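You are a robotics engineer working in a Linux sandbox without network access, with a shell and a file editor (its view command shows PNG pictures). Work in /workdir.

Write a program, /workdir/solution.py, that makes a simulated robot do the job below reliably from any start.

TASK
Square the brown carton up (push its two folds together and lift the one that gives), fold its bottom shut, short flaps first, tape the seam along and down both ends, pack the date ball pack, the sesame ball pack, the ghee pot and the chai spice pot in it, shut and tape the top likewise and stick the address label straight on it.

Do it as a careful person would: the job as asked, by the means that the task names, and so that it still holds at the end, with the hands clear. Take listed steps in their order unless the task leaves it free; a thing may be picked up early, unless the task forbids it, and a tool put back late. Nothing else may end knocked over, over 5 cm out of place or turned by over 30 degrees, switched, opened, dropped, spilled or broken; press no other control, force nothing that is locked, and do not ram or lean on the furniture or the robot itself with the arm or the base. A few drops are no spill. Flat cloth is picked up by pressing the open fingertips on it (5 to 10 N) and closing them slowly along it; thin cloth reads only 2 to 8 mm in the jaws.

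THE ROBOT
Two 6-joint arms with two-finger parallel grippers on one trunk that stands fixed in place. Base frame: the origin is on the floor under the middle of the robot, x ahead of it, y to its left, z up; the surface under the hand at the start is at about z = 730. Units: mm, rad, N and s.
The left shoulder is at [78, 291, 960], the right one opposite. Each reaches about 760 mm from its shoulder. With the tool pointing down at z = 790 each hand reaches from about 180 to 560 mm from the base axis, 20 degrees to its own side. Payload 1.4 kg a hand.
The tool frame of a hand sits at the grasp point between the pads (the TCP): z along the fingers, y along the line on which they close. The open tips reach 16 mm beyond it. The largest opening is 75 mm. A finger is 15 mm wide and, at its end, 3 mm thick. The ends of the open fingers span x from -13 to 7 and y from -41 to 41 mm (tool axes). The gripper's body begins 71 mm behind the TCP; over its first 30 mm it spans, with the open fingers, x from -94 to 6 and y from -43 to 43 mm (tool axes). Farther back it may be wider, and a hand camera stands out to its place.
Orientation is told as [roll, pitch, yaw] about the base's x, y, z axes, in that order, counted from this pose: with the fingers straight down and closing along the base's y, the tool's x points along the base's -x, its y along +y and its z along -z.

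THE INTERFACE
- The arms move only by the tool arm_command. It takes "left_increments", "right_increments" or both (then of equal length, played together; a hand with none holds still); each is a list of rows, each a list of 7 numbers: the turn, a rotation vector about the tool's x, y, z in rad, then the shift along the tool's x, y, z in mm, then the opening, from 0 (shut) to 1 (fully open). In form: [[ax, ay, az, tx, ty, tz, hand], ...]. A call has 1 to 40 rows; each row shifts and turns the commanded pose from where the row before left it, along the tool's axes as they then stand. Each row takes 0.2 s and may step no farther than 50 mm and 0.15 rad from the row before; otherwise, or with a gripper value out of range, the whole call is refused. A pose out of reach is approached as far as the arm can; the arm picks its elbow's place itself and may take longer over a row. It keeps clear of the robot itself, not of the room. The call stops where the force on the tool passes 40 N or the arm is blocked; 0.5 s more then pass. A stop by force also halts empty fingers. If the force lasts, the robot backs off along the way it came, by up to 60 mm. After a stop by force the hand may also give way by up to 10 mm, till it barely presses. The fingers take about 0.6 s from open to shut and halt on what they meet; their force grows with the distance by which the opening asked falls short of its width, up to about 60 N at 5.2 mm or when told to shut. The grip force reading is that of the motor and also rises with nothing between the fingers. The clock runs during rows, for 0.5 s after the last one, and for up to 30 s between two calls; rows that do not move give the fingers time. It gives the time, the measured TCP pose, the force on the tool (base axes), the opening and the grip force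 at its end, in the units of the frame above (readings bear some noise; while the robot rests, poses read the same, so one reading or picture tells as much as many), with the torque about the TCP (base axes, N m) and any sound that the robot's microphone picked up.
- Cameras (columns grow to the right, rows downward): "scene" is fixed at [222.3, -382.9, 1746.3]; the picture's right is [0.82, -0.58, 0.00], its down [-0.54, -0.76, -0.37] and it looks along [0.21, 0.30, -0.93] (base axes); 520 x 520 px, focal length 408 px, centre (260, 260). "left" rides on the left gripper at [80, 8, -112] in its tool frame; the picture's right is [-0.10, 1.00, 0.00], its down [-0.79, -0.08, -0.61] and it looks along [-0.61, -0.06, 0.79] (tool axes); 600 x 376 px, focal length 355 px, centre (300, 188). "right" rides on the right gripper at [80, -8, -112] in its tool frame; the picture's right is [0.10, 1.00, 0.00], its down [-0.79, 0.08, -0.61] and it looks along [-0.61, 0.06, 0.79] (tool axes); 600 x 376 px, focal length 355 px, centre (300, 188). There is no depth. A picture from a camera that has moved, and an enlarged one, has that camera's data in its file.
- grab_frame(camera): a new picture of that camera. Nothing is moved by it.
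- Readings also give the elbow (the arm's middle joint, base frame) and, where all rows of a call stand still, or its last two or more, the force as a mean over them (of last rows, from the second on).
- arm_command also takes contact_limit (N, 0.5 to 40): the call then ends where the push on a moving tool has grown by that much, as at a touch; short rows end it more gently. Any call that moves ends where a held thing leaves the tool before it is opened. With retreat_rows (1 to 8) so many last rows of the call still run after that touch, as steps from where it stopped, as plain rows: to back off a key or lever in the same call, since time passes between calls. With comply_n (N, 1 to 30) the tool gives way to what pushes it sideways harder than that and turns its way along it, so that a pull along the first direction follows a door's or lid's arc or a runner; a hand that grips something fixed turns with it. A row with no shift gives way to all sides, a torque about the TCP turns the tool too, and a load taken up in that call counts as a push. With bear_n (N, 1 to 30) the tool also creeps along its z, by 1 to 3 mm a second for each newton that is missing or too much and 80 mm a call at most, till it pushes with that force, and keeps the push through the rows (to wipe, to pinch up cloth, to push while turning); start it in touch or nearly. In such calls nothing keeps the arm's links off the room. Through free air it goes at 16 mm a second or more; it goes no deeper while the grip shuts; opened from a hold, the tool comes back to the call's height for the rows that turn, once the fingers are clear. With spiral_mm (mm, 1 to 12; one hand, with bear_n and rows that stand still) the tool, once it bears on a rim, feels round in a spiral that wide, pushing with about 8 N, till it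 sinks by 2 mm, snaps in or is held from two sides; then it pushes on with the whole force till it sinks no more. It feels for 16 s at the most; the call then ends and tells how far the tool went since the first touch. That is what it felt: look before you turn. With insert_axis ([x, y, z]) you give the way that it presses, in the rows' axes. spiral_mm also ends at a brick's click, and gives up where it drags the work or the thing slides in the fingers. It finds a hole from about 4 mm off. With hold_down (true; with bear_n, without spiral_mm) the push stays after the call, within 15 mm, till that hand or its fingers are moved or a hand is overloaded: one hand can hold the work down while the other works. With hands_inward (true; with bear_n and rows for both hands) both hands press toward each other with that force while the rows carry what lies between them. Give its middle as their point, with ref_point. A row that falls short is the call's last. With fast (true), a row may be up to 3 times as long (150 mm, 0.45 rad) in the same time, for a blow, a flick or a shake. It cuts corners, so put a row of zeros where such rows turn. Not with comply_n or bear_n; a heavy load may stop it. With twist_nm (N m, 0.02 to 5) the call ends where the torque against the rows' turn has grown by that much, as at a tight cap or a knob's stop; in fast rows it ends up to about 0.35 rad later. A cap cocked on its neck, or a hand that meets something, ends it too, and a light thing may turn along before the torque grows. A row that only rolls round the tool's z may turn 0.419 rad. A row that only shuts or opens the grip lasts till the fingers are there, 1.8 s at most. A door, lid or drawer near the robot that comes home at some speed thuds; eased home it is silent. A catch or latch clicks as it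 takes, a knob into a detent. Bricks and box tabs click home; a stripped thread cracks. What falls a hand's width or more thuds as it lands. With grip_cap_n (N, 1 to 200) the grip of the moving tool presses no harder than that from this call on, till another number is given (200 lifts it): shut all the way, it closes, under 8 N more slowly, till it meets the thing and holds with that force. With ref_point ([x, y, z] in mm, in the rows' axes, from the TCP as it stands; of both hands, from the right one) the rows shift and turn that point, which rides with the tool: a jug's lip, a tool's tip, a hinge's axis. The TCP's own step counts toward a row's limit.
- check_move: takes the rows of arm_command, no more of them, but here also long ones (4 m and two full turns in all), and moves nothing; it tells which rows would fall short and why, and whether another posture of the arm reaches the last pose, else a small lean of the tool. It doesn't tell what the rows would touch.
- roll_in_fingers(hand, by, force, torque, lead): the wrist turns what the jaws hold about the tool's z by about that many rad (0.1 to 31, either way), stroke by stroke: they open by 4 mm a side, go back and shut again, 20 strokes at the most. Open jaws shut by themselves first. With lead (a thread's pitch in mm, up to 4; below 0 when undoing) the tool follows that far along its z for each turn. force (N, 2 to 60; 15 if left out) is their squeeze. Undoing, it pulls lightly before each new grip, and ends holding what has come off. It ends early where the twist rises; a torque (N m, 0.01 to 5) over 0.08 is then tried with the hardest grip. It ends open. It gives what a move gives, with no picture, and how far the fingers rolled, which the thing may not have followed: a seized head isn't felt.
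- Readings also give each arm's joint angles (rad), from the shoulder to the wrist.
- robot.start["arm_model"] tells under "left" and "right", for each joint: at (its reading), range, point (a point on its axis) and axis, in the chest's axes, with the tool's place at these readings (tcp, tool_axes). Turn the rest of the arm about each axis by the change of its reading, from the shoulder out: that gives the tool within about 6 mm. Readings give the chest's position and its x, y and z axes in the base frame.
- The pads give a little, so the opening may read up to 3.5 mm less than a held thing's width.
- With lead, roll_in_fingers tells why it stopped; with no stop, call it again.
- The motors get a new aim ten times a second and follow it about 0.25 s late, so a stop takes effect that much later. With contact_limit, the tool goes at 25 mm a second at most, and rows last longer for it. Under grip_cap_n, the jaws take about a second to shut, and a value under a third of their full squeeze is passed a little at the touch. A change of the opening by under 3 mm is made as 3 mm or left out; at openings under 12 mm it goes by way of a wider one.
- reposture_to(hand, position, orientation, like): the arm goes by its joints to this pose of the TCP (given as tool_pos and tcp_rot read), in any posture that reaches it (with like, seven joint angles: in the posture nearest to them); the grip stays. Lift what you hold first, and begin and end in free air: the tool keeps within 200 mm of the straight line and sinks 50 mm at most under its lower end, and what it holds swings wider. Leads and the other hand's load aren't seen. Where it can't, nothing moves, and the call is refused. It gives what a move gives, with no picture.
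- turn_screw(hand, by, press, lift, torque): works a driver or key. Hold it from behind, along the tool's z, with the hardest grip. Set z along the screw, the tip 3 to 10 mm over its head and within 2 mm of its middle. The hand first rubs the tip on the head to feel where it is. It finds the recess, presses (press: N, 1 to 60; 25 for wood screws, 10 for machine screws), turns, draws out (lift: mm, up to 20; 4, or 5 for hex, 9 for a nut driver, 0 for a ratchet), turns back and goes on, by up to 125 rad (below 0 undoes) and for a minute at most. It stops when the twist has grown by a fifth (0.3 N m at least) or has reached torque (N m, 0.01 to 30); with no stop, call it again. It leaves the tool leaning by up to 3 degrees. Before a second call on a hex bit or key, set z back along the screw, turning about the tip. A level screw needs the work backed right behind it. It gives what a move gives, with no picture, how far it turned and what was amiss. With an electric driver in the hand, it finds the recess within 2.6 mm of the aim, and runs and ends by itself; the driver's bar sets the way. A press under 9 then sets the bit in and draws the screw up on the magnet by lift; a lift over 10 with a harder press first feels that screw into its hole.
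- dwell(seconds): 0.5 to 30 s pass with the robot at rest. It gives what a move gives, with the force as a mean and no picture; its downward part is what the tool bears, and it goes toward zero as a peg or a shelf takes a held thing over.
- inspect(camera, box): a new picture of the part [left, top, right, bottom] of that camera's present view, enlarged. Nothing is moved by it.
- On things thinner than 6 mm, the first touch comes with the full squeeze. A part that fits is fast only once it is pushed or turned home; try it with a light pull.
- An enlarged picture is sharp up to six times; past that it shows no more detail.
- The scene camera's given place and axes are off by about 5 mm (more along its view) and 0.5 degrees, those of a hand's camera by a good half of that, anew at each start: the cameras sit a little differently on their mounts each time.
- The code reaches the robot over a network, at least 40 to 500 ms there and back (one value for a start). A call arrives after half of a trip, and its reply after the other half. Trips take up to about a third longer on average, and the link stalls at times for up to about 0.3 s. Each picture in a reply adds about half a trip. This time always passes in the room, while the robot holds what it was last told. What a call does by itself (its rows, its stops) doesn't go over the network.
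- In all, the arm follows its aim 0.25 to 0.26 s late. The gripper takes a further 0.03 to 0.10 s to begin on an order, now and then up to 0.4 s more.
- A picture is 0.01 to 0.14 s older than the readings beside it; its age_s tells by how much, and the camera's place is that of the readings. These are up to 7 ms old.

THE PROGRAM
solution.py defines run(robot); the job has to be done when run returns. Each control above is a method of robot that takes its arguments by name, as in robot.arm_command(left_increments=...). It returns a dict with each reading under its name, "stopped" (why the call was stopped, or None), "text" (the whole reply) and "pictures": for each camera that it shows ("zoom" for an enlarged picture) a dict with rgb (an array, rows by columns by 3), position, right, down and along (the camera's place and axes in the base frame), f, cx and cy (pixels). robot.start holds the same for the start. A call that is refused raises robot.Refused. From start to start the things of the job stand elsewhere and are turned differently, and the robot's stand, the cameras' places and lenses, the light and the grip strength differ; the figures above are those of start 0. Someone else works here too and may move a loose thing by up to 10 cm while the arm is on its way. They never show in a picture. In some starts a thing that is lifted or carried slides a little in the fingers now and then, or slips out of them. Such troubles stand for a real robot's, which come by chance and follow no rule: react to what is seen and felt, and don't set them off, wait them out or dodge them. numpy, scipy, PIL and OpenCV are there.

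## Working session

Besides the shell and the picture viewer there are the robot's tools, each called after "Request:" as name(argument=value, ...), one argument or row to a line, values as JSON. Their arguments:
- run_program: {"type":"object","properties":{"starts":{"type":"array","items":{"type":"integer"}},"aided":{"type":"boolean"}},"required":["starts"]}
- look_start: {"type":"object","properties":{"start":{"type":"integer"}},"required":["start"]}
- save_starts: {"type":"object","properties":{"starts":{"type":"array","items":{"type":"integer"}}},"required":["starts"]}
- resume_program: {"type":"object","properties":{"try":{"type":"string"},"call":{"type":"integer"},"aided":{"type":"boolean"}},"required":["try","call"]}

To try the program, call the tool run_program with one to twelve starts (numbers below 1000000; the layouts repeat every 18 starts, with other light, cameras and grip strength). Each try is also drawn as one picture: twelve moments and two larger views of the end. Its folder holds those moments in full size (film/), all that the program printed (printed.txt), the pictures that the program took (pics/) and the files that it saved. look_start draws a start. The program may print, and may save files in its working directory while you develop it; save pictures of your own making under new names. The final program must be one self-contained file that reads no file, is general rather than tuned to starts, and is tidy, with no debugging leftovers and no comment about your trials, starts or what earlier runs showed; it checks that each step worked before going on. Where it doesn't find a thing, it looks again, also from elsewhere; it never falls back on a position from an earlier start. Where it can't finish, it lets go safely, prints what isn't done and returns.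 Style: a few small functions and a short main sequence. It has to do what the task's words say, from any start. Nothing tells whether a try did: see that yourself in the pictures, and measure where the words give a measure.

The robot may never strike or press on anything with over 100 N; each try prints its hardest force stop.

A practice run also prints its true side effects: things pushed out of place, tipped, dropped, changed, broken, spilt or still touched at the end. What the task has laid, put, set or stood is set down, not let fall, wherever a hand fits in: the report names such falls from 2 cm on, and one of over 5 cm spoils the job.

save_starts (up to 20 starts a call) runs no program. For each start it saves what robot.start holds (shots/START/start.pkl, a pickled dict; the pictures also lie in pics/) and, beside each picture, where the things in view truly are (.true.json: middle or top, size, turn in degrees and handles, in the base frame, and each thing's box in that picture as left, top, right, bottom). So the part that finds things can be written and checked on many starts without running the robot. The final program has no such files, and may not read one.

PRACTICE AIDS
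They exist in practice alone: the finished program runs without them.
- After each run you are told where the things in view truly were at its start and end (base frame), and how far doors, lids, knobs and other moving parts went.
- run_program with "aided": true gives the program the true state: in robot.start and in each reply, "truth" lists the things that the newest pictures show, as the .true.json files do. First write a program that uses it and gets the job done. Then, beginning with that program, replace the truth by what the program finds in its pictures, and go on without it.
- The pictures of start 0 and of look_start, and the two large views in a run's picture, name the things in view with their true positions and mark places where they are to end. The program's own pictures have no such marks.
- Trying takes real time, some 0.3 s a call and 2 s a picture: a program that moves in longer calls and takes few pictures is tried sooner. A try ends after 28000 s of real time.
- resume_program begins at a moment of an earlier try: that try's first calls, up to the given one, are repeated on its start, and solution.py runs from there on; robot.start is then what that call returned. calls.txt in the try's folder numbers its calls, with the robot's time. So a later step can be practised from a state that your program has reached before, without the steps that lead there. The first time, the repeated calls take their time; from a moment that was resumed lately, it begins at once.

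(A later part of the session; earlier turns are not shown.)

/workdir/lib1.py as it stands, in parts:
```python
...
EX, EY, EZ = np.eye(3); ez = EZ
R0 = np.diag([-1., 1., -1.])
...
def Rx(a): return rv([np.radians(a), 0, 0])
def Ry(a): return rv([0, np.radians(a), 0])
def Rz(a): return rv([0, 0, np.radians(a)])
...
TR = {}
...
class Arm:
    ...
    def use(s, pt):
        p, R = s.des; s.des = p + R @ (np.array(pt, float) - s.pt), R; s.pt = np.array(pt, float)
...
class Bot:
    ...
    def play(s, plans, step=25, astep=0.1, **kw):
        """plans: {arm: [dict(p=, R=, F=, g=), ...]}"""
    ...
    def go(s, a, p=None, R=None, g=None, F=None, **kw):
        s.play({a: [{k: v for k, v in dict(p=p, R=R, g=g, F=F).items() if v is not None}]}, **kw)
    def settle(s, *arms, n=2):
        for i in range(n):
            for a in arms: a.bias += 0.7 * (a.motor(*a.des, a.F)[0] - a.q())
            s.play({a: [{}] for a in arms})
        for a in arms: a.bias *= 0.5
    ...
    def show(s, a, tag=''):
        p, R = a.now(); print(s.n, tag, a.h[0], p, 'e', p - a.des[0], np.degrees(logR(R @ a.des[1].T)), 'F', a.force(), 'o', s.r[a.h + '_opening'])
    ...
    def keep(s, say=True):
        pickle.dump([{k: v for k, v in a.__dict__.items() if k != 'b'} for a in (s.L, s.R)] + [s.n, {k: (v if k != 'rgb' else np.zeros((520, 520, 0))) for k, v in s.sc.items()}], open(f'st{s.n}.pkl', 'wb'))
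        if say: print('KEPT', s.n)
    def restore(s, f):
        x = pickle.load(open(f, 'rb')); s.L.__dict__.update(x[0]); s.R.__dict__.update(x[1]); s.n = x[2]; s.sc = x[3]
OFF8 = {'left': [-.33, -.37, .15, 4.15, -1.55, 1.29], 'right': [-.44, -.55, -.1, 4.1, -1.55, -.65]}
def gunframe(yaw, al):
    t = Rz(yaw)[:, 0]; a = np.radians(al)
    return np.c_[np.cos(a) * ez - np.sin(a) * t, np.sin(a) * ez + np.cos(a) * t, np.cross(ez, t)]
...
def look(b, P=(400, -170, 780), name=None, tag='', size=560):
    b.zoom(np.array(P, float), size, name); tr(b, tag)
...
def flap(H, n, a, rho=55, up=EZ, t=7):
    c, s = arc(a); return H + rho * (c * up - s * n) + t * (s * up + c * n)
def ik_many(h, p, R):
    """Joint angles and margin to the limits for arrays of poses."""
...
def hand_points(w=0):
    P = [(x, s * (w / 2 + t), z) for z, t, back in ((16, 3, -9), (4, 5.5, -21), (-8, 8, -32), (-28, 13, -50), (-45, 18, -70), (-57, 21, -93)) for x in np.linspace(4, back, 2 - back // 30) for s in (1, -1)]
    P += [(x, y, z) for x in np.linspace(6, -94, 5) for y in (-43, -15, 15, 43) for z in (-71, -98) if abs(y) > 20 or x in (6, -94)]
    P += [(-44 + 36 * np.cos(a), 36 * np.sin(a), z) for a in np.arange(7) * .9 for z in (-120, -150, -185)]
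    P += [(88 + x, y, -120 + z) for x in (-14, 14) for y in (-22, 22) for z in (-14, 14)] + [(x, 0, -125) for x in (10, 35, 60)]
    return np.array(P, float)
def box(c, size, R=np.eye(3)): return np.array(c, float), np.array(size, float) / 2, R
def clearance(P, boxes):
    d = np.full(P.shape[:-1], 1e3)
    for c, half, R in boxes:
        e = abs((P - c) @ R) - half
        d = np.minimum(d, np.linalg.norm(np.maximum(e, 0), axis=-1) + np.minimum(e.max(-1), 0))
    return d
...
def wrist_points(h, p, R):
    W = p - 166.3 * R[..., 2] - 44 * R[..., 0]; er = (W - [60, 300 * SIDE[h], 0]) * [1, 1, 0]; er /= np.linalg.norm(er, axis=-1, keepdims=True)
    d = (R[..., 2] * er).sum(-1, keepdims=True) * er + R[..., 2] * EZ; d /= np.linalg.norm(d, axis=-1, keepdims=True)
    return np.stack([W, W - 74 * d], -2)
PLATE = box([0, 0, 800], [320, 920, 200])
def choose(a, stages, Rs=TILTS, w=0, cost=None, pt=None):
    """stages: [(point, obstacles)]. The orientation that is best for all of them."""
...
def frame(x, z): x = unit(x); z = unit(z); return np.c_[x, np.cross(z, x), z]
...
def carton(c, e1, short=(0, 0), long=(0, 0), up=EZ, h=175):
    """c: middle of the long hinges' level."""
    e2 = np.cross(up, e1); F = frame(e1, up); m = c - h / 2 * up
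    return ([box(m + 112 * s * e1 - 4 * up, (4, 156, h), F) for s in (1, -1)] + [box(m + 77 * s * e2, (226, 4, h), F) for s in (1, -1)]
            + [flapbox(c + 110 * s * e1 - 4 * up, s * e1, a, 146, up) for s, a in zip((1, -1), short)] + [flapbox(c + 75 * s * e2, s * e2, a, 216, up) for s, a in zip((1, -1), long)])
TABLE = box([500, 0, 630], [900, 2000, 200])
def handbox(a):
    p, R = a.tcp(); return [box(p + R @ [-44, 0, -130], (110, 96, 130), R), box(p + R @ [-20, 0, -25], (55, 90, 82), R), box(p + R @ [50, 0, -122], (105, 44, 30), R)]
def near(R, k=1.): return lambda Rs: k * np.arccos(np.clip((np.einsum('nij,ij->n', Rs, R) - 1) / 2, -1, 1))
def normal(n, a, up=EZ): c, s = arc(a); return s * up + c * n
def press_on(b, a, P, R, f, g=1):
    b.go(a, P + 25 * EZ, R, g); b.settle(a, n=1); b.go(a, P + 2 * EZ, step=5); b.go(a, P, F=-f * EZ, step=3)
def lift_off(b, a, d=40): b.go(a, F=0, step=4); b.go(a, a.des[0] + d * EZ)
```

Request:
resume_program(
  try="022_start8",
  call=37,
)

```text
start 8: the program ran to its end; ended at 165 s after 37 calls; force stops 4, the hardest at 40 N; side effects: none; picture: runs/033_start8/film.png
truly, at the start (base frame, mm): brown carton middle [397.0, -88.0, 732.0], turned -104.0 degrees; date ball pack middle [422.0, 142.0, 761.0], turned -153.0 degrees; brown carton inside top [354.0, -77.0, 808.0], turned -104.0 degrees; sesame ball pack middle [383.0, 217.0, 761.0], turned -153.0 degrees; ghee pot middle [380.0, 322.0, 763.0], turned -153.0 degrees; chai spice pot middle [300.0, 281.0, 761.0], turned -153.0 degrees; address label middle [612.0, 22.0, 805.0], turned -66.0 degrees; order board middle [376.0, 231.0, 736.0], turned -153.0 degrees; brown carton front bottom flap middle [311.0, -66.0, 732.0], turned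 to 0.0 degrees (shut 90.0, open 0.0); brown carton left bottom flap middle [323.0, -33.0, 738.0], turned to 0.0 degrees (shut 90.0, open 0.0); brown carton left wall middle [405.0, -54.0, 738.0], turned to 2.0 degrees (shut 90.0, open 0.0); brown carton back bottom flap middle [273.0, -211.0, 741.0], turned to 0.0 degrees (shut 90.0, open 0.0); brown carton back wall middle [360.0, -233.0, 741.0], turned to 178.0 degrees (shut 90.0, open 0.0); brown carton left top flap middle [488.0, -75.0, 738.0], turned to 0.0 degrees (shut 90.0, open 0.0); brown carton front top flap middle [483.0, -110.0, 732.0], turned to 0.0 degrees (shut 90.0, open 0.0); brown carton back top flap middle [446.0, -255.0, 741.0], turned to 0.0 degrees (shut 90.0, open 0.0)
truly, at the end (base frame, mm): brown carton middle [387.0, -124.0, 732.0], turned -102.0 degrees; date ball pack middle [422.0, 142.0, 761.0], turned -153.0 degrees; sesame ball pack middle [383.0, 217.0, 761.0], turned -153.0 degrees; ghee pot middle [380.0, 322.0, 763.0], turned -153.0 degrees; chai spice pot middle [300.0, 281.0, 761.0], turned -153.0 degrees; address label middle [612.0, 22.0, 805.0], turned -66.0 degrees; brown carton right top flap middle [447.0, -252.0, 808.0], turned to -0.0 degrees (shut 90.0, open 0.0); red tape gun middle [395.0, -492.0, 759.0], turned 0.0 degrees; brown carton right wall middle [364.0, -234.0, 809.0], turned to 89.1 degrees (shut 90.0, open 0.0); brown carton front top flap middle [474.0, -142.0, 732.0], turned to 0.1 degrees (shut 90.0, open 0.0); brown carton right bottom flap middle [281.0, -217.0, 808.0], turned to -0.0 degrees (shut 90.0, open 0.0); order board middle [376.0, 231.0, 736.0], turned -153.0 degrees; brown carton back top flap middle [474.0, -144.0, 886.0], turned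 to -0.8 degrees (shut 90.0, open 0.0); brown carton back wall middle [387.0, -126.0, 885.0], turned to 90.9 degrees (shut 90.0, open 0.0); carton leaflet middle [710.0, -280.0, 863.0], turned -90.0 degrees; brown carton front bottom flap middle [300.0, -105.0, 732.0], turned to 0.1 degrees (shut 90.0, open 0.0)
truly, parts that move: brown carton front bottom flap turns from 90 (shut) to 0 (open) degrees: 0 at the start, 0 to 0.1 on the way, 0.1 at the end; brown carton left bottom flap turns from 90 (shut) to 0 (open) degrees: 0 at the start, 0 to 0 on the way, 0 at the end; brown carton left wall turns from 90 (shut) to 0 (open) degrees: 2 at the start, 2 to 89.1 on the way, 89.1 at the end; brown carton back bottom flap turns from 90 (shut) to 0 (open) degrees: 0 at the start, 0 to 0 on the way, 0 at the end; brown carton back wall turns from 90 (shut) to 0 (open) degrees: 178 at the start, 90.9 to 178 on the way, 90.9 at the end; brown carton left top flap turns from 90 (shut) to 0 (open) degrees: 0 at the start, 0 to 1.3 on the way, 1.3 at the end; brown carton front top flap turns from 90 (shut) to 0 (open) degrees: 0 at the start, 0 to 0.1 on the way, 0.1 at the end; brown carton back top flap turns from 90 (shut) to 0 (open) degrees: 0 at the start, -0.8 to 0 on the way, -0.8 at the end
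  !! 42 stopped in row 22 (right hand): the arm was blocked (hand on something outside); the commanded pose is now the measured one
35 3 full ramp 186.0 [ 3.6 35.2 -0.7] F [-3.6, -0.2, 4.0]
  !! 46 stopped in row 28 (right hand): the force on the tool passed its limit at 40 N (the readings are from after the stop); the commanded pose is now the measured one
35 6 full ramp 185.0 [ 3.6 35.2 -0.7] F [0.0, 0.1, 3.1]
  !! 50 right hand out of reach, approached as far as the arm can: row 12 (row 12: the arm would meet the robot's body; short by 6.0 mm and 0.017 rad)
35 15 full ramp 185.0 [ 3.6 35.2 -0.7] F [-3.7, 2.3, 34.7]
  !! 51 stopped in row 1 (right hand): the force on the tool passed its limit at 40 N (the readings are from after the stop); the commanded pose is now the measured one
  !! 54 stopped in row 19 (right hand): the force on the tool passed its limit at 40 N (the readings are from after the stop); the commanded pose is now the measured one
50 3 full ramp 226.0 [ 5.7 45.1 -1.5] F [0.0, 0.3, 0.7]
  !! 58 stopped in row 8 (right hand): the force on the tool passed its limit at 40 N (the readings are from after the stop); the commanded pose is now the measured one
50 10 full ramp 226.0 [ 5.7 45.1 -1.5] F [-0.4, 0.1, 0.4]
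20 2 full ramp 140.0 [ 2.6 24.3 -0.1] F [1.9, -0.2, 34.2]
8 45.0 [-5.9, 1.0, 19.4] [  7.5  -0.7 -17.1]
12 69.0 [-5.1, 1.3, 24.3] [  7.   -0.7 -20.6]
16 90.0 [-3.9, 0.3, 26.2] [  6.4  -0.8 -23.9]
20 108.0 [-3.9, 0.4, 26.2] [  5.   -0.8 -25.7]
24 131.0 [-2.0, 0.1, 29.3] [  4.4  -0.8 -29. ]
28 153.0 [-4.8, -0.3, 34.4] [  3.9  -0.9 -32.6]
32 177.0 [-1.5, 0.6, 34.2] [  3.7  -1.  -36.9]
  !! 74 right hand out of reach, approached as far as the arm can: row 1 (row 1: the arm would meet the robot's body; short by 4.0 mm and 0.017 rad)
36 0.0 [-1.2, 0.6, 34.5] [-0. -0.  0.]
```

```bash
cd /workdir
cat lay.py; python3 lay.py; ls v
```

```text
import json,glob,numpy as np,cv2
def things(n):
    T={}
    for f in sorted(glob.glob(f'/workdir/shots/{n}/pics/*.true.json')):
        for t in json.load(open(f))['things']: T.setdefault(t['name'],t)
    return T
if __name__=='__main__':
    tiles=[]
    for n in range(18):
        T=things(n); im=np.full((240,380,3),255,np.uint8); s=0.3
        P=lambda p:(int(160-p[1]*s),int(275-p[0]*s))
        for x in range(200,900,100): cv2.line(im,P((x,600)),P((x,-800)),(230,230,230),1)
        for y in range(-700,600,100): cv2.line(im,P((100,y)),P((900,y)),(230,230,230) if y else (150,150,150),1)
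        def box(c,sz,yaw,col):
            a=np.radians(yaw);u=np.array([np.cos(a),np.sin(a)]);v=np.array([-u[1],u[0]])
            cv2.polylines(im,[np.array([P(np.array(c[:2])+i*u*sz[0]/2+j*v*sz[1]/2) for i,j in((1,1),(1,-1),(-1,-1),(-1,1))])],True,col,1)
        for k,t in T.items():
            if k=='brown carton':
                a=np.radians(t['yaw']);u=np.array([np.cos(a),np.sin(a)]);box(np.array(t['centre'][:2])+75*u,(370,249),t['yaw'],(0,100,180))
            elif 'carton' in k: continue
            elif 'size' in t and 'centre' in t: box(t['centre'],t['size'],t['yaw'],(0,0,255) if 'gun' in k else (0,150,0) if 'pot' in k or 'pack' in k else (0,0,0))
        cv2.putText(im,str(n),(5,20),0,.6,(0,0,0)); cv2.rectangle(im,(0,0),(379,239),(0,0,0)); tiles.append(im)
    cv2.imwrite('v/a.png',np.vstack([np.hstack(tiles[i:i+4]+[np.zeros_like(tiles[0])]*(4-len(tiles[i:i+4]))) for i in range(0,18,4)]))
Tdate.png
Tlabel.png
Tleaf.png
Tses.png
a.png
scenes0.png
scenes1.png
```

View /workdir/v/a.png

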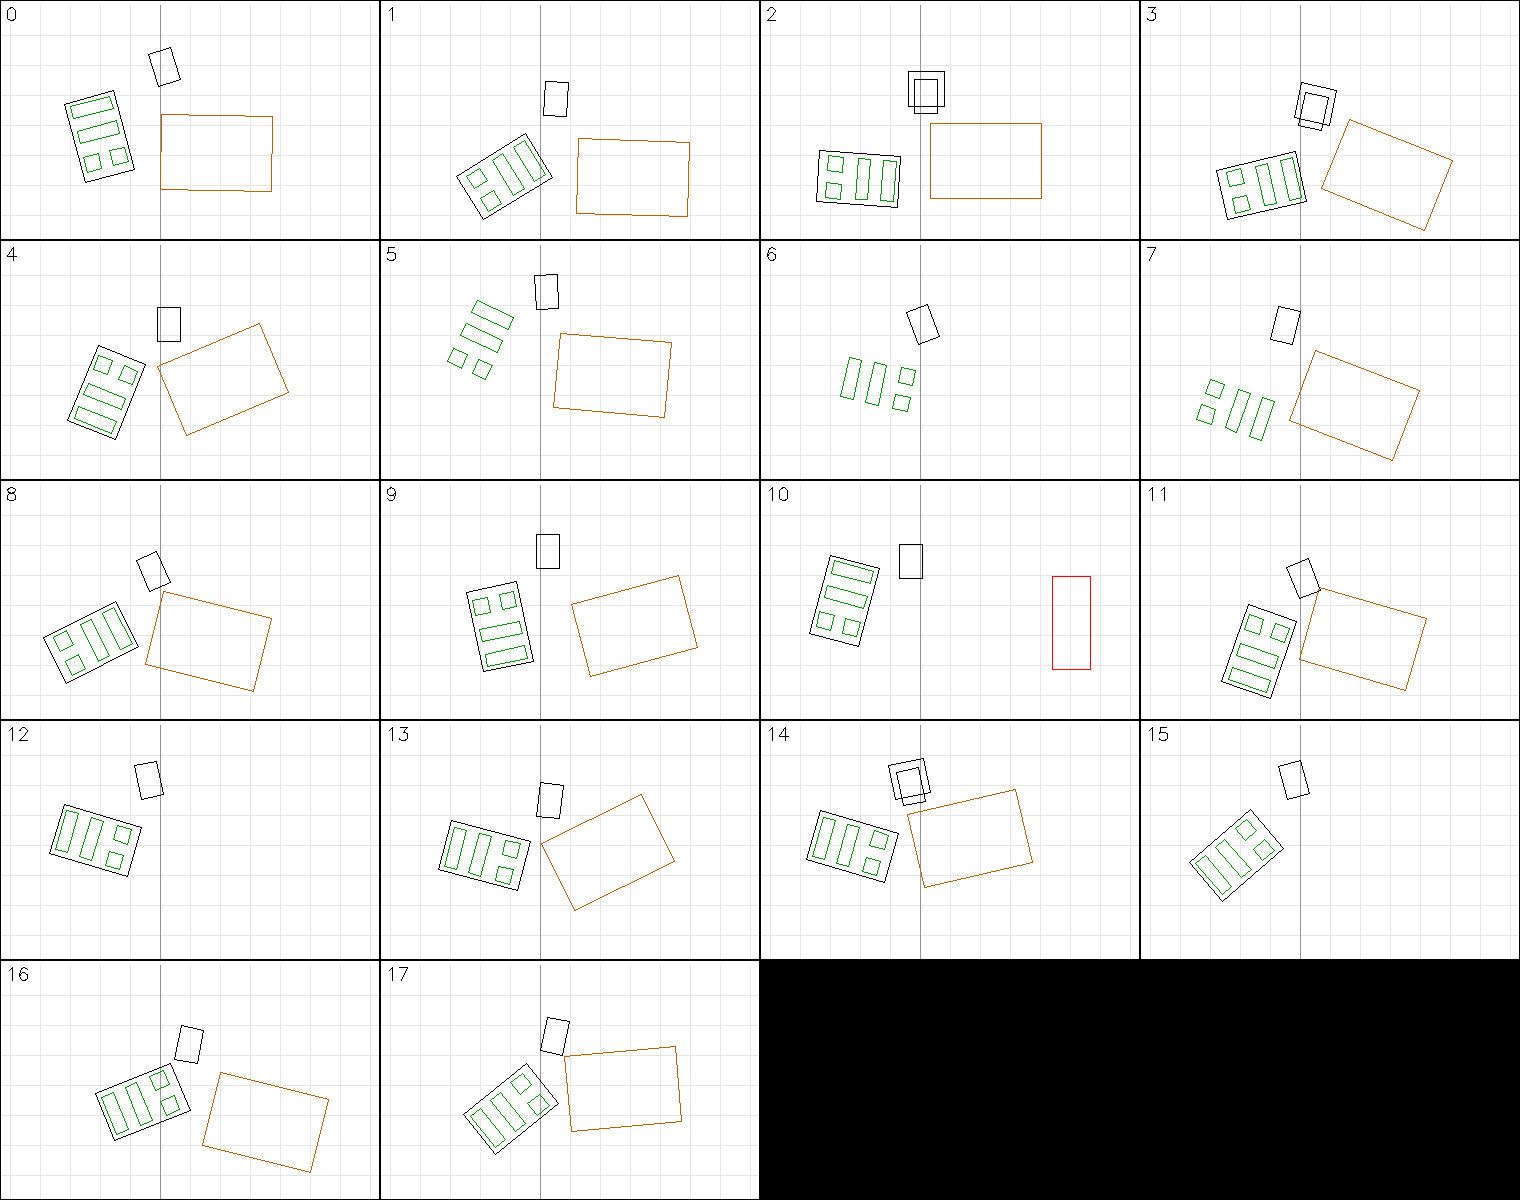

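```bash
cd /workdir && sed -i 's/b.go(a, P, F=-f \* EZ, step=3)/b.go(a, P, F=-f * EZ, step=14)/; s/b.go(a, F=0, step=4); b.go(a, a.des\[0\] + d \* EZ)/b.go(a, F=0, step=14); b.go(a, a.des[0] + d * EZ)/' lib1.py && cat > exp.py <<'EOF'
def run(robot):
    b = Bot(robot, OFF8); b.restore('/workdir/runs/030_start8/st47.pkl'); l, r = b.L, b.R
    e1 = Rz(78) @ EX; up = Rz(168) @ EX; m = np.array([387, -124.5, 809.]); c = m + 50.5 * up
    G = [TABLE, box([376, 231, 757], (170, 270, 54), Rz(-153)), box([400, -520, 760], (320, 130, 70))]
    def fold(a, s):
        P = lambda t: flap(c + 112 * s * e1 - 4 * up - 15 * ez, s * e1, t, 55, up, 2)
        b.play({a: [dict(p=P(t), F=-np.interp(t, (0, 15), (0, 4.5)) * normal(s * e1, t, up)) for t in (0, 15, 30, 45, 60, 72)]}, step=5); b.show(a); look(b)
        b.play({a: [dict(p=P(t), F=0) for t in (60, 40, 20, 0)] + [dict(p=P(0) + 30 * s * e1), dict(p=P(0) + 45 * s * e1 + 130 * ez)]}, step=15)
    fold(l, 1); lift_off(b, r, 60); b.go(r, [300, -330, 980])
    top = m + 35 * e1 + 84 * ez
    press_on(b, l, top, Rz(-50) @ Ry(-20) @ R0, 22); b.show(l)
    P = lambda t: flap(c - 112 * e1 - 4 * up - 15 * ez, -e1, t, 55, up, 2)
    R = choose(r, [(P(t), G + handbox(l) + carton(c, e1, (0, t), up=up)) for t in (0, 35, 70)])
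    b.go(r, P(0) - 45 * e1 + 120 * ez, R, 0); b.go(r, P(0) - 25 * e1); b.settle(r); b.show(r)
    fold(r, -1); lift_off(b, l, 40); look(b); b.keep()
    m = np.array(TR['brown carton']['centre']) + 77 * ez; yaw = TR['brown carton']['yaw']; e1 = Rz(yaw + 180) @ EX; up = Rz(yaw + 270) @ EX
    S = ((l, 1), (r, -1)); G = Rz(yaw + 90); P = m + 36 * up
    for a, s in S: a.use([3, -3 * s, 16])
    b.play({a: [dict(p=P + 160 * s * e1 + 150 * ez, R=G @ Rz(8 * s) @ Rx(-35 * s) @ Ry(-15) @ R0, g=0), dict(p=P + 135 * s * e1)] for a, s in S}); b.settle(l, r)
    def at(P, f, w=114): return {a: [dict(p=P + w * s * e1, F=-f * s * e1)] for a, s in S}
    b.play(at(P, 0), step=4); b.play(at(P, 5), step=3); b.show(l); b.show(r); b.keep()
    for dz in (30, 60, 100):
        b.play(at(P + dz * ez + 0.1 * dz * EX, 5), step=6); look(b)
    b.play(at(P + 100 * ez + 10 * EX, 3), step=6); look(b, name='h'); b.keep()
EOF
cat lib1.py exp.py > solution.py
```

```text
(no output)
```

Request:
resume_program(
  try="030_start8",
  call=47,
  aided=true,
)

```text
start 8: the program ran to its end; ended at 155 s after 33 calls; force stops 0; side effects: post carton right is still touched; post carton left is still touched; picture: runs/034_start8/film.png
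truly, at the start (base frame, mm): brown carton middle [397.0, -88.0, 732.0], turned -104.0 degrees; date ball pack middle [422.0, 142.0, 761.0], turned -153.0 degrees; brown carton inside top [354.0, -77.0, 808.0], turned -104.0 degrees; sesame ball pack middle [383.0, 217.0, 761.0], turned -153.0 degrees; ghee pot middle [380.0, 322.0, 763.0], turned -153.0 degrees; chai spice pot middle [300.0, 281.0, 761.0], turned -153.0 degrees; address label middle [612.0, 22.0, 805.0], turned -66.0 degrees; order board middle [376.0, 231.0, 736.0], turned -153.0 degrees; brown carton front bottom flap middle [311.0, -66.0, 732.0], turned to 0.0 degrees (shut 90.0, open 0.0); brown carton left bottom flap middle [323.0, -33.0, 738.0], turned to 0.0 degrees (shut 90.0, open 0.0); brown carton left wall middle [405.0, -54.0, 738.0], turned to 2.0 degrees (shut 90.0, open 0.0); brown carton back bottom flap middle [273.0, -211.0, 741.0], turned to 0.0 degrees (shut 90.0, open 0.0); brown carton back wall middle [360.0, -233.0, 741.0], turned to 178.0 degrees (shut 90.0, open 0.0); brown carton left top flap middle [488.0, -75.0, 738.0], turned to 0.0 degrees (shut 90.0, open 0.0); brown carton front top flap middle [483.0, -110.0, 732.0], turned to 0.0 degrees (shut 90.0, open 0.0); brown carton back top flap middle [446.0, -255.0, 741.0], turned to 0.0 degrees (shut 90.0, open 0.0)
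truly, at the end (base frame, mm): brown carton middle [303.0, -100.0, 886.0], turned -98.0 degrees; date ball pack middle [422.0, 142.0, 761.0], turned -153.0 degrees; brown carton inside top [382.0, -111.0, 924.0], turned -98.0 degrees; sesame ball pack middle [383.0, 217.0, 761.0], turned -153.0 degrees; ghee pot middle [380.0, 322.0, 763.0], turned -153.0 degrees; chai spice pot middle [300.0, 281.0, 761.0], turned -153.0 degrees; address label middle [612.0, 22.0, 805.0], turned -66.0 degrees; brown carton right wall middle [362.0, -227.0, 882.0], turned to 86.1 degrees (shut 90.0, open 0.0); brown carton left wall middle [394.0, -5.0, 877.0], turned to 86.1 degrees (shut 90.0, open 0.0); brown carton left bottom flap middle [396.0, -26.0, 955.0], turned to 36.2 degrees (shut 90.0, open 0.0); brown carton right bottom flap middle [374.0, -202.0, 957.0], turned to 40.5 degrees (shut 90.0, open 0.0); brown carton right top flap middle [355.0, -228.0, 798.0], turned to -0.0 degrees (shut 90.0, open 0.0); brown carton left top flap middle [386.0, -7.0, 792.0], turned to 1.2 degrees (shut 90.0, open 0.0); brown carton back wall middle [453.0, -132.0, 873.0], turned to 93.9 degrees (shut 90.0, open 0.0); brown carton front bottom flap middle [311.0, -99.0, 974.0], turned to 0.1 degrees (shut 90.0, open 0.0); brown carton back bottom flap middle [460.0, -131.0, 962.0], turned to 0.0 degrees (shut 90.0, open 0.0)
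truly, parts that move: brown carton front bottom flap turns from 90 (shut) to 0 (open) degrees: 0 at the start, 0 to 0.1 on the way, 0.1 at the end; brown carton left bottom flap turns from 90 (shut) to 0 (open) degrees: 0 at the start, 0 to 72.5 on the way, 36.2 at the end; brown carton left wall turns from 90 (shut) to 0 (open) degrees: 2 at the start, 2 to 91.1 on the way, 86.1 at the end; brown carton back bottom flap turns from 90 (shut) to 0 (open) degrees: 0 at the start, 0 to 0 on the way, 0 at the end; brown carton back wall turns from 90 (shut) to 0 (open) degrees: 178 at the start, 88.9 to 178 on the way, 93.9 at the end; brown carton left top flap turns from 90 (shut) to 0 (open) degrees: 0 at the start, 0 to 1.3 on the way, 1.2 at the end; brown carton front top flap turns from 90 (shut) to 0 (open) degrees: 0 at the start, 0 to 0.2 on the way, 0.2 at the end; brown carton back top flap turns from 90 (shut) to 0 (open) degrees: 0 at the start, -0.8 to 0 on the way, -0.7 at the end
48  l [324.4 -41.1 782. ] e [-11.1  10.8 -12. ] [ 1.9  3.1 -0.1] F [ 6.1 -8.7 -1.4] o 0.0
  T  C[388, -124, 732] y-102 t0 bB0 bT-1 bW92 fB0 fT0 lB72 lT1 lW88 rB-0 rT-0 rW88
57  l [392.1 -95.2 893.6] e [-2.1 -4.9  0.6] [-1.   0.5 -0. ] F [  1.9  -0.2 -21.8] o 74.9
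   choose r m 0.22 c 0.7 tilt 63 az 72 yaw -101
61  r [ 259.1 -239.9  794.1] e [ 0.3 -0.5  0.1] [ 0.2 -0.1  0.1] F [-0.8 -1.6  0.8] o 0.0
62  r [ 303.9 -171.7  793.8] e [-6.6 -1.8 -0.2] [ 0.2  0.9 -0.2] F [ 9.6  7.2 -1.4] o 0.0
  T  C[392, -124, 732] y-100 t0 bB0 bT-1 bW89 fB0 fT0 lB36 lT1 lW91 rB80 rT-0 rW91
  T  C[392, -124, 732] y-100 t0 bB0 bT-1 bW92 fB0 fT0 lB36 lT1 lW88 rB41 rT-0 rW88
KEPT 67
72  l [374.1  -9.5 809.8] e [-2.2 -4.   0.8] [-1.   0.2 -0.6] F [-0.7 -3.6  0. ] o 0.0
72  r [ 333.9 -227.1  808.5] e [-2.9  3.  -0.5] [0.7 0.8 0.4] F [0.6 3.6 0.8] o 0.0
KEPT 72
  T  C[380, -115, 757] y-100 t10 bB0 bT-1 bW94 fB0 fT0 lB36 lT1 lW86 rB40 rT-0 rW86
  T  C[365, -112, 785] y-100 t23 bB0 bT-1 bW94 fB0 fT0 lB36 lT1 lW86 rB40 rT-0 rW86
  T  C[327, -105, 842] y-99 t59 bB0 bT-1 bW94 fB0 fT0 lB36 lT1 lW86 rB40 rT-0 rW86
  T  C[301, -100, 903] y-98 t107 bB0 bT-1 bW94 fB0 fT0 lB36 lT1 lW86 rB40 rT-0 rW86
KEPT 80
```

```bash
cd /workdir && cat > t.py <<'EOF'
exec(open('lib1.py').read())
import itertools
def poses(c, yaw, H, beta, gx, flip, A0=182, A1=128):
    t = Rz(yaw) @ EX; out = []
    for u, dz, al in ((-126, -50, A0), (-126, 0, A0), (-60, 14, 170), (60, 14, 140), (126, 0, A1), (126, -55, A1), (126, -55, A1 + 16)):
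        G = gunframe(yaw, al); P = np.array([*c, H + dz]) + u * t
        R = G @ Ry(-beta) @ Rz(180 * flip) @ R0
        out.append((P + G @ (np.array([gx, -16.5, 0]) - ROLLER), R))
    return out
def ev(h, ps):
    p = np.array([x[0] for x in ps]); R = np.array([x[1] for x in ps]); q, m = ik_many(h, p, R)
    H = p[:, None] + np.einsum('nij,kj->nki', R, hand_points(22))
    cl = np.minimum(clearance(wrist_points(h, p, R), [PLATE]).min(1) - 45, clearance(H, [PLATE]).min(1))
    return np.minimum(m, cl / 100), q
if __name__ == '__main__':
  for flip in (0, 1):
    for beta in (0, 20, 45, 60, 75):
        res = []
        for x, y, yaw in itertools.product(range(300, 581, 40), range(-350, -49, 50), range(-180, 180, 15)):
            res.append((min(ev('right', poses((x, y), yaw, H, beta, -50 if beta > 30 else -75, flip))[0].min() for H in (905, 835)), x, y, yaw))
        res.sort(reverse=True); print(flip, beta, [(round(a, 2), b, c, d) for a, b, c, d in res[:5]], sum(r[0] > .05 for r in res))
EOF
time python3 t.py
```

```text
0 0 [(np.float64(-1.05), 580, -50, 165), (np.float64(-1.05), 580, -50, 150), (np.float64(-1.05), 580, -50, 135), (np.float64(-1.05), 580, -50, 120), (np.float64(-1.05), 580, -50, 105)] 0
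0 20 [(np.float64(-0.24), 500, -350, 135), (np.float64(-0.27), 500, -250, 150), (np.float64(-0.29), 460, -100, 165), (np.float64(-0.29), 540, -200, 150), (np.float64(-0.3), 460, -250, 150)] 0
0 45 [(np.float64(-0.27), 300, -300, 105), (np.float64(-0.35), 300, -250, 120), (np.float64(-0.36), 300, -350, 90), (np.float64(-0.37), 380, -50, -180), (np.float64(-0.38), 460, -250, 150)] 0
0 60 [(np.float64(-0.33), 300, -350, 105), (np.float64(-0.33), 300, -250, 135), (np.float64(-0.35), 300, -300, 120), (np.float64(-0.36), 300, -200, 135), (np.float64(-0.36), 300, -250, 120)] 0
0 75 [(np.float64(-0.43), 300, -200, 150), (np.float64(-0.44), 340, -350, 105), (np.float64(-0.45), 300, -350, 120), (np.float64(-0.46), 300, -250, 135), (np.float64(-0.47), 300, -300, 135)] 0
1 0 [(np.float64(0.61), 580, -150, 105), (np.float64(0.59), 580, -50, 120), (np.float64(0.56), 580, -100, 105), (np.float64(0.56), 580, -250, 90), (np.float64(0.54), 540, -150, 105)] 140
1 20 [(np.float64(0.49), 500, -250, 120), (np.float64(0.49), 540, -150, 120), (np.float64(0.48), 500, -350, 105), (np.float64(0.48), 540, -300, 105), (np.float64(0.48), 580, -250, 105)] 88
1 45 [(np.float64(0.26), 460, -300, 105), (np.float64(0.25), 420, -350, 105), (np.float64(0.24), 460, -150, 120), (np.float64(0.24), 460, -250, 105), (np.float64(0.24), 420, -300, 105)] 38
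1 60 [(np.float64(-0.13), 380, -350, 105), (np.float64(-0.19), 380, -250, 120), (np.float64(-0.19), 340, -50, 150), (np.float64(-0.2), 340, -250, 135), (np.float64(-0.2), 340, -200, 135)] 0
1 75 [(np.float64(-0.41), 380, -300, 120), (np.float64(-0.41), 340, -150, 150), (np.float64(-0.42), 300, -100, 165), (np.float64(-0.44), 380, -200, 135), (np.float64(-0.44), 340, -200, 150)] 0
real	0m22.735s
user	0m22.683s
sys	0m0.083s
```

```bash
cd /workdir && cat > t2.py <<'EOF'
from t import *
for beta in (0, 20, 35):
  for yaw in (90, 105, 120, 135):
    print('beta', beta, 'yaw', yaw, ' | '.join(' '.join('%4.0f' % (100 * min(ev('right', poses((x, y), yaw, H, beta, -42, 1))[0].min() for H in (905, 835))) for x in (360, 400, 440, 480)) for y in (-100, -180, -260)))
print(ev('right', poses((420, -180), 105, 905, 20, -42, 1))); print(np.round(ev('right', poses((420, -180), 105, 835, 20, -42, 1))[0], 2).tolist())
EOF
python3 t2.py
```

```text
beta 0 yaw 90   -7    5   19   26 |   -6    6   20   30 |    2   16   25   32
beta 0 yaw 105    2    2    7   28 |    2    2    5   24 |   -4   -0    3   10
beta 0 yaw 120  -18    2    2    3 |  -18   -1    1    2 |  -29  -26  -21  -15
beta 0 yaw 135  -40  -18   -1    2 |  -40  -28  -25  -20 |  -98  -96  -74  -52
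beta 20 yaw 90  -53  -44  -41  -45 |    0    3    8   13 |    3    8   14   20
beta 20 yaw 105  -13    9   15   21 |  -13   12   20   27 |  -13   18   27   36
beta 20 yaw 120  -28  -12   27   37 |  -28  -12   27   42 |  -28  -12   27   42
beta 20 yaw 135  -34  -28    0   35 |  -34  -28    0   35 |  -34  -28    0    9
beta 35 yaw 90 -123 -128 -134 -142 |  -54  -53  -58  -66 |  -12    7   15    8
beta 35 yaw 105  -48  -44  -42  -43 |   -4   11   17   20 |   -4   11   21   26
beta 35 yaw 120  -12   -9    5   27 |  -12   -9    5   31 |  -12   -9    5   28
beta 35 yaw 135  -12  -12   -2   17 |  -12  -12   -2    4 |  -12  -12   -2  -22
(array([0.7, 0.7, 0.5, 0.4, 0.2, 0.2, 0.3]), array([[-0.3, -0.2,  2.2, -0. ,  1. , -0.2],
       [-0.3, -0.2,  2.1,  0.2,  1. , -0.2],
       [ 0.2, -0.4,  2.1,  0.2,  1.5, -0.2],
       [ 1. ,  0. ,  1.9,  0.1,  2.5, -0.3],
       [ 1.2,  0.4,  1.7,  0.1,  2.8, -0.4],
       [ 1.2,  0.4,  1.8, -0.1,  2.8, -0.4],
       [ 1.1,  0.2,  1.9, -0. ,  2.6, -0.2]]))
[0.61, 0.75, 0.54, 0.39, 0.16, 0.16, 0.33]
```

```bash
cd /workdir
cat > exp.py <<'EOF'
def run(robot):
    b = Bot(robot, OFF8); b.restore('/workdir/runs/034_start8/st80.pkl'); l, r = b.L, b.R
    S = ((l, 1), (r, -1)); P0 = (l.des[0] + r.des[0]) / 2; RS = {a: a.des[1] for a, s in S}
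    def at(P, f, d, w=114):
        e1 = Rz(80 + d) @ EX; return {a: [dict(p=P + w * s * e1, F=-f * s * e1, R=Rz(d) @ RS[a])] for a, s in S}
    P = np.array([425, -140, 910.])
    for k in (.33, .67, 1): b.play(at(P0 + k * (P - P0), 3.5, 22 * k), step=8)
    look(b); b.play(at(P - 18 * ez, 3, 22), step=3); b.show(l); b.show(r); look(b)
    b.play(at(P - 18 * ez, 0, 22, 116), step=3); b.play(at(P - 18 * ez, 0, 22, 140), step=6); look(b, name='g1'); b.keep()
    c = np.array([*(np.add(TR['brown carton left wall']['centre'], TR['brown carton right wall']['centre']) / 2)[:2], 905.]); e1 = Rz(TR['brown carton']['yaw'] + 180) @ EX; print(c)
    l.use([-3, 0, 16]); r.use([-3, 0, 16]); P = {a: lambda t, s=s: flap(c + 112 * s * e1 - 4 * ez, s * e1, t, 55, t=3) for a, s in S}
    RR = {a: choose(a, [(P[a](t), carton(c, e1, (t, t)) + [box(c - s * 125 * e1 + 100 * ez, (240, 500, 500), frame(e1, ez))]) for t in (35, 90, 150)], cost=near(a.des[1], .3)) for a, s in S}
    b.play({a: [dict(p=a.des[0] + 100 * ez + 10 * s * e1), dict(p=P[a](0) + 10 * s * e1 + 10 * ez, R=RR[a])] for a, s in S}); b.settle(l, r)
    for A in ((20, 35, 50, 70), (90, 105, 120), (135,), (150,), (165,)):
        b.play({a: [dict(p=P[a](t), F=-np.interp(t, (35, 70), (0, 4)) * normal(s * e1, t)) for t in A] for a, s in S}, step=6); b.show(l); b.show(r); look(b, tag=A[-1], name=f'f{A[-1]}')
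    b.play({a: [dict(p=P[a](t), F=0) for t in (150, 120, 90, 60)] for a in P}, step=8)
    b.play({a: [dict(p=a.des[0] - 80 * a.des[1][:, 2])] for a in P}); look(b, name='g2'); b.keep()
EOF
cat lib1.py exp.py > solution.py
```

```text
(no output)
```

Request:
resume_program(
  try="034_start8",
  call=80,
  aided=true,
)

```text
start 8: the program ran to its end; ended at 191 s after 25 calls; force stops 0; side effects: none; picture: runs/035_start8/film.png
truly, at the start (base frame, mm): brown carton middle [397.0, -88.0, 732.0], turned -104.0 degrees; date ball pack middle [422.0, 142.0, 761.0], turned -153.0 degrees; brown carton inside top [354.0, -77.0, 808.0], turned -104.0 degrees; sesame ball pack middle [383.0, 217.0, 761.0], turned -153.0 degrees; ghee pot middle [380.0, 322.0, 763.0], turned -153.0 degrees; chai spice pot middle [300.0, 281.0, 761.0], turned -153.0 degrees; address label middle [612.0, 22.0, 805.0], turned -66.0 degrees; order board middle [376.0, 231.0, 736.0], turned -153.0 degrees; brown carton front bottom flap middle [311.0, -66.0, 732.0], turned to 0.0 degrees (shut 90.0, open 0.0); brown carton left bottom flap middle [323.0, -33.0, 738.0], turned to 0.0 degrees (shut 90.0, open 0.0); brown carton left wall middle [405.0, -54.0, 738.0], turned to 2.0 degrees (shut 90.0, open 0.0); brown carton back bottom flap middle [273.0, -211.0, 741.0], turned to 0.0 degrees (shut 90.0, open 0.0); brown carton back wall middle [360.0, -233.0, 741.0], turned to 178.0 degrees (shut 90.0, open 0.0); brown carton left top flap middle [488.0, -75.0, 738.0], turned to 0.0 degrees (shut 90.0, open 0.0); brown carton front top flap middle [483.0, -110.0, 732.0], turned to 0.0 degrees (shut 90.0, open 0.0); brown carton back top flap middle [446.0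, -255.0, 741.0], turned to 0.0 degrees (shut 90.0, open 0.0)
truly, at the end (base frame, mm): brown carton middle [365.0, -152.0, 856.0], turned -78.0 degrees; date ball pack middle [422.0, 142.0, 761.0], turned -153.0 degrees; brown carton inside top [440.0, -136.0, 901.0], turned -78.0 degrees; sesame ball pack middle [383.0, 217.0, 761.0], turned -153.0 degrees; chai spice pot middle [300.0, 281.0, 761.0], turned -153.0 degrees; address label middle [612.0, 22.0, 805.0], turned -66.0 degrees; brown carton left bottom flap middle [424.0, -64.0, 916.0], turned to 70.0 degrees (shut 90.0, open 0.0); brown carton right bottom flap middle [458.0, -212.0, 916.0], turned to 70.8 degrees (shut 90.0, open 0.0); brown carton front bottom flap middle [364.0, -152.0, 945.0], turned to -1.4 degrees (shut 90.0, open 0.0); brown carton left wall middle [418.0, -29.0, 856.0], turned to 87.8 degrees (shut 90.0, open 0.0); brown carton right wall middle [465.0, -248.0, 856.0], turned to 87.8 degrees (shut 90.0, open 0.0); brown carton back bottom flap middle [518.0, -125.0, 945.0], turned to -1.5 degrees (shut 90.0, open 0.0); brown carton back wall middle [517.0, -125.0, 856.0], turned to 92.2 degrees (shut 90.0, open 0.0); brown carton left top flap middle [418.0, -30.0, 772.0], turned to 1.2 degrees (shut 90.0, open 0.0); brown carton right top flap middle [464.0, -248.0, 772.0], turned to -0.0 degrees (shut 90.0, open 0.0); brown carton front top flap middle [365.0, -152.0, 768.0], turned to -0.2 degrees (shut 90.0, open 0.0)
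truly, parts that move: brown carton front bottom flap turns from 90 (shut) to 0 (open) degrees: 0 at the start, -1.6 to 0.1 on the way, -1.4 at the end; brown carton left bottom flap turns from 90 (shut) to 0 (open) degrees: 0 at the start, 0 to 126.9 on the way, 70 at the end; brown carton left wall turns from 90 (shut) to 0 (open) degrees: 2 at the start, 2 to 91.1 on the way, 87.8 at the end; brown carton back bottom flap turns from 90 (shut) to 0 (open) degrees: 0 at the start, -3 to 0 on the way, -1.5 at the end; brown carton back wall turns from 90 (shut) to 0 (open) degrees: 178 at the start, 88.9 to 178 on the way, 92.2 at the end; brown carton left top flap turns from 90 (shut) to 0 (open) degrees: 0 at the start, 0 to 1.3 on the way, 1.2 at the end; brown carton front top flap turns from 90 (shut) to 0 (open) degrees: 0 at the start, -2.8 to 0.2 on the way, -0.2 at the end; brown carton back top flap turns from 90 (shut) to 0 (open) degrees: 0 at the start, -0.8 to 3.4 on the way, 1.2 at the end
  T  C[362, -152, 888] y-77 t94 bB-0 bT-1 bW94 fB0 fT0 lB36 lT1 lW86 rB40 rT-0 rW86
85  l [401.4 -31.  894. ] e [ 0.1 -2.5  2. ] [-0.6 -0.2 -0.5] F [ 1.1 -3.1 -0.7] o 0.0
85  r [ 445.7 -248.4  893.4] e [-3.   3.1  1.4] [0.3 0.8 0.4] F [-0.1  2.5  0.1] o 0.0
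  T  C[362, -151, 872] y-78 t93 bB-0 bT-1 bW94 fB0 fT0 lB36 lT1 lW86 rB40 rT-0 rW86
  T  C[362, -150, 856] y-78 t90 bB-0 bT-0 bW94 fB0 fT0 lB36 lT1 lW86 rB40 rT-0 rW86
KEPT 89
[ 438.  -138.5  905. ]
   choose l m 1.05 c 0.7 tilt 42 az -45 yaw 22
   choose r m 0.47 c 1.0 tilt 42 az 75 yaw 8
93  l [423.8 -77.1 923.1] e [-1.4  1.4  0.4] [ 0.3  0.6 -0.1] F [ 2.2 -3.2 -5.2] o 0.0
93  r [ 451.6 -201.6  921.8] e [ 0.8 -3.1 -0.9] [-0.1  0.1 -0.2] F [ 0.3  2.  -4.3] o 0.0
  T 70 C[363, -151, 856] y-78 t90 bB-2 bT0 bW93 fB-2 fT0 lB73 lT1 lW87 rB74 rT-0 rW87
95  l [425.  -75.6 877.9] e [0.1 1.4 1.8] [ 0.6 -0.2  0.2] F [ 0.9 -0.2 -5.1] o 0.0
95  r [ 453.1 -203.8  880.2] e [ 2.  -3.8  4.1] [-0.5 -0.3 -0.4] F [ 1.5 -0.1 -5.2] o 0.0
  T 120 C[365, -151, 856] y-78 t90 bB-3 bT2 bW93 fB-2 fT-1 lB127 lT1 lW87 rB126 rT-0 rW87
97  l [426.  -77.8 879.2] e [ 2.8 -8.7 14.9] [-1.9 -1.3 -0.1] F [ 1.1  1.2 -5.9] o 0.0
97  r [ 454.3 -204.3  880.4] e [ 1.6  3.6 16.1] [ 0.7 -0.7 -0.2] F [ 2.5 -1.  -6.4] o 0.0
  T 135 C[366, -151, 856] y-78 t90 bB-2 bT2 bW93 fB-2 fT-2 lB124 lT1 lW87 rB125 rT-0 rW87
99  l [427.4 -78.3 880.9] e [  6.4 -19.9  26. ] [-4.3 -3.1 -0.5] F [-0.5  4.5 -4.8] o 0.0
99  r [ 456.  -204.2  882.2] e [ 1.  14.4 27.3] [ 4.1 -0.2 -0.2] F [ 3.2 -3.2 -8.3] o 0.0
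  T 150 C[367, -150, 856] y-78 t90 bB-2 bT3 bW93 fB-2 fT-3 lB120 lT1 lW87 rB122 rT-0 rW87
101  l [426.4 -75.5 882.9] e [  8.1 -29.8  34.3] [-6.3 -4.1 -1.1] F [-1.7  7.8 -3.3] o 0.0
101  r [ 455.  -204.4  882.8] e [-2.7 26.9 34.1] [6.4 0.4 0.3] F [ 3.4 -6.4 -7.5] o 0.0
  T 165 C[367, -150, 856] y-78 t90 bB-2 bT3 bW93 fB-2 fT-3 lB118 lT1 lW87 rB119 rT-0 rW87
  T  C[365, -152, 856] y-78 t90 bB-2 bT1 bW92 fB-1 fT-0 lB70 lT1 lW88 rB71 rT-0 rW88
KEPT 105
```

```bash
cd /workdir && cat > exp.py <<'EOF'
def run(robot):
    b = Bot(robot, OFF8); b.restore('/workdir/runs/035_start8/st104.pkl'); l, r = b.L, b.R
    c = np.array([441, -138.5, 905.]); e1 = Rz(102) @ EX; e2 = np.cross(ez, e1); S = ((l, -1), (r, 1))
    P = {a: lambda t, s=s: flap(c + 76.5 * s * e2, s * e2, t, 54, t=5) for a, s in S}
    RR = {}
    RR[l] = choose(l, [(P[l](t), carton(c, e1, (70, 70), (t, t))) for t in (0, 45, 90)] + [(P[l](90), [box(c + 150 * e2 + 100 * ez, (500, 220, 500), frame(e1, ez))])])
    hb = lambda t: (lambda p, R: [box(p + R @ [-44, 0, -130], (110, 96, 130), R), box(p + R @ [-20, 0, -25], (55, 50, 82), R), box(p + R @ [50, 0, -122], (105, 44, 30), R)])(P[l](t) - RR[l] @ l.pt, RR[l])
    RR[r] = choose(r, [(P[r](t), carton(c, e1, (70, 70), (t, t)) + hb(t)) for t in (0, 45, 85)])
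    b.play({a: [dict(p=a.des[0] + 60 * ez), dict(p=P[a](0) + 30 * s * e2 + 70 * ez, R=RR[a]), dict(p=P[a](0) + 25 * s * e2)] for a, s in S}); b.settle(l, r); b.keep()
    for A in ((-5, 0, 10), (20,), (30,), (45,), (60,), (75,), (90,)):
        b.play({a: [dict(p=P[a](t), F=-np.interp(t, (0, 15), (0, 6)) * normal(s * e2, t)) for t in A] for a, s in S}, step=6); b.show(l); b.show(r); look(b, tag=A[-1], name=f'f{A[-1]}')
    b.play({a: [dict(p=P[a](t), F=0) for t in (90, 60, 30)] for a in P}, step=8)
    b.play({a: [dict(p=a.des[0] + 50 * ez + 30 * s * e2)] for a, s in S}); look(b, name='g2'); b.keep()
EOF
cat lib1.py exp.py > solution.py; ls runs/035_start8/st10*
```

```text
runs/035_start8/st101.pkl
runs/035_start8/st103.pkl
runs/035_start8/st104.pkl
runs/035_start8/st105.pkl
```

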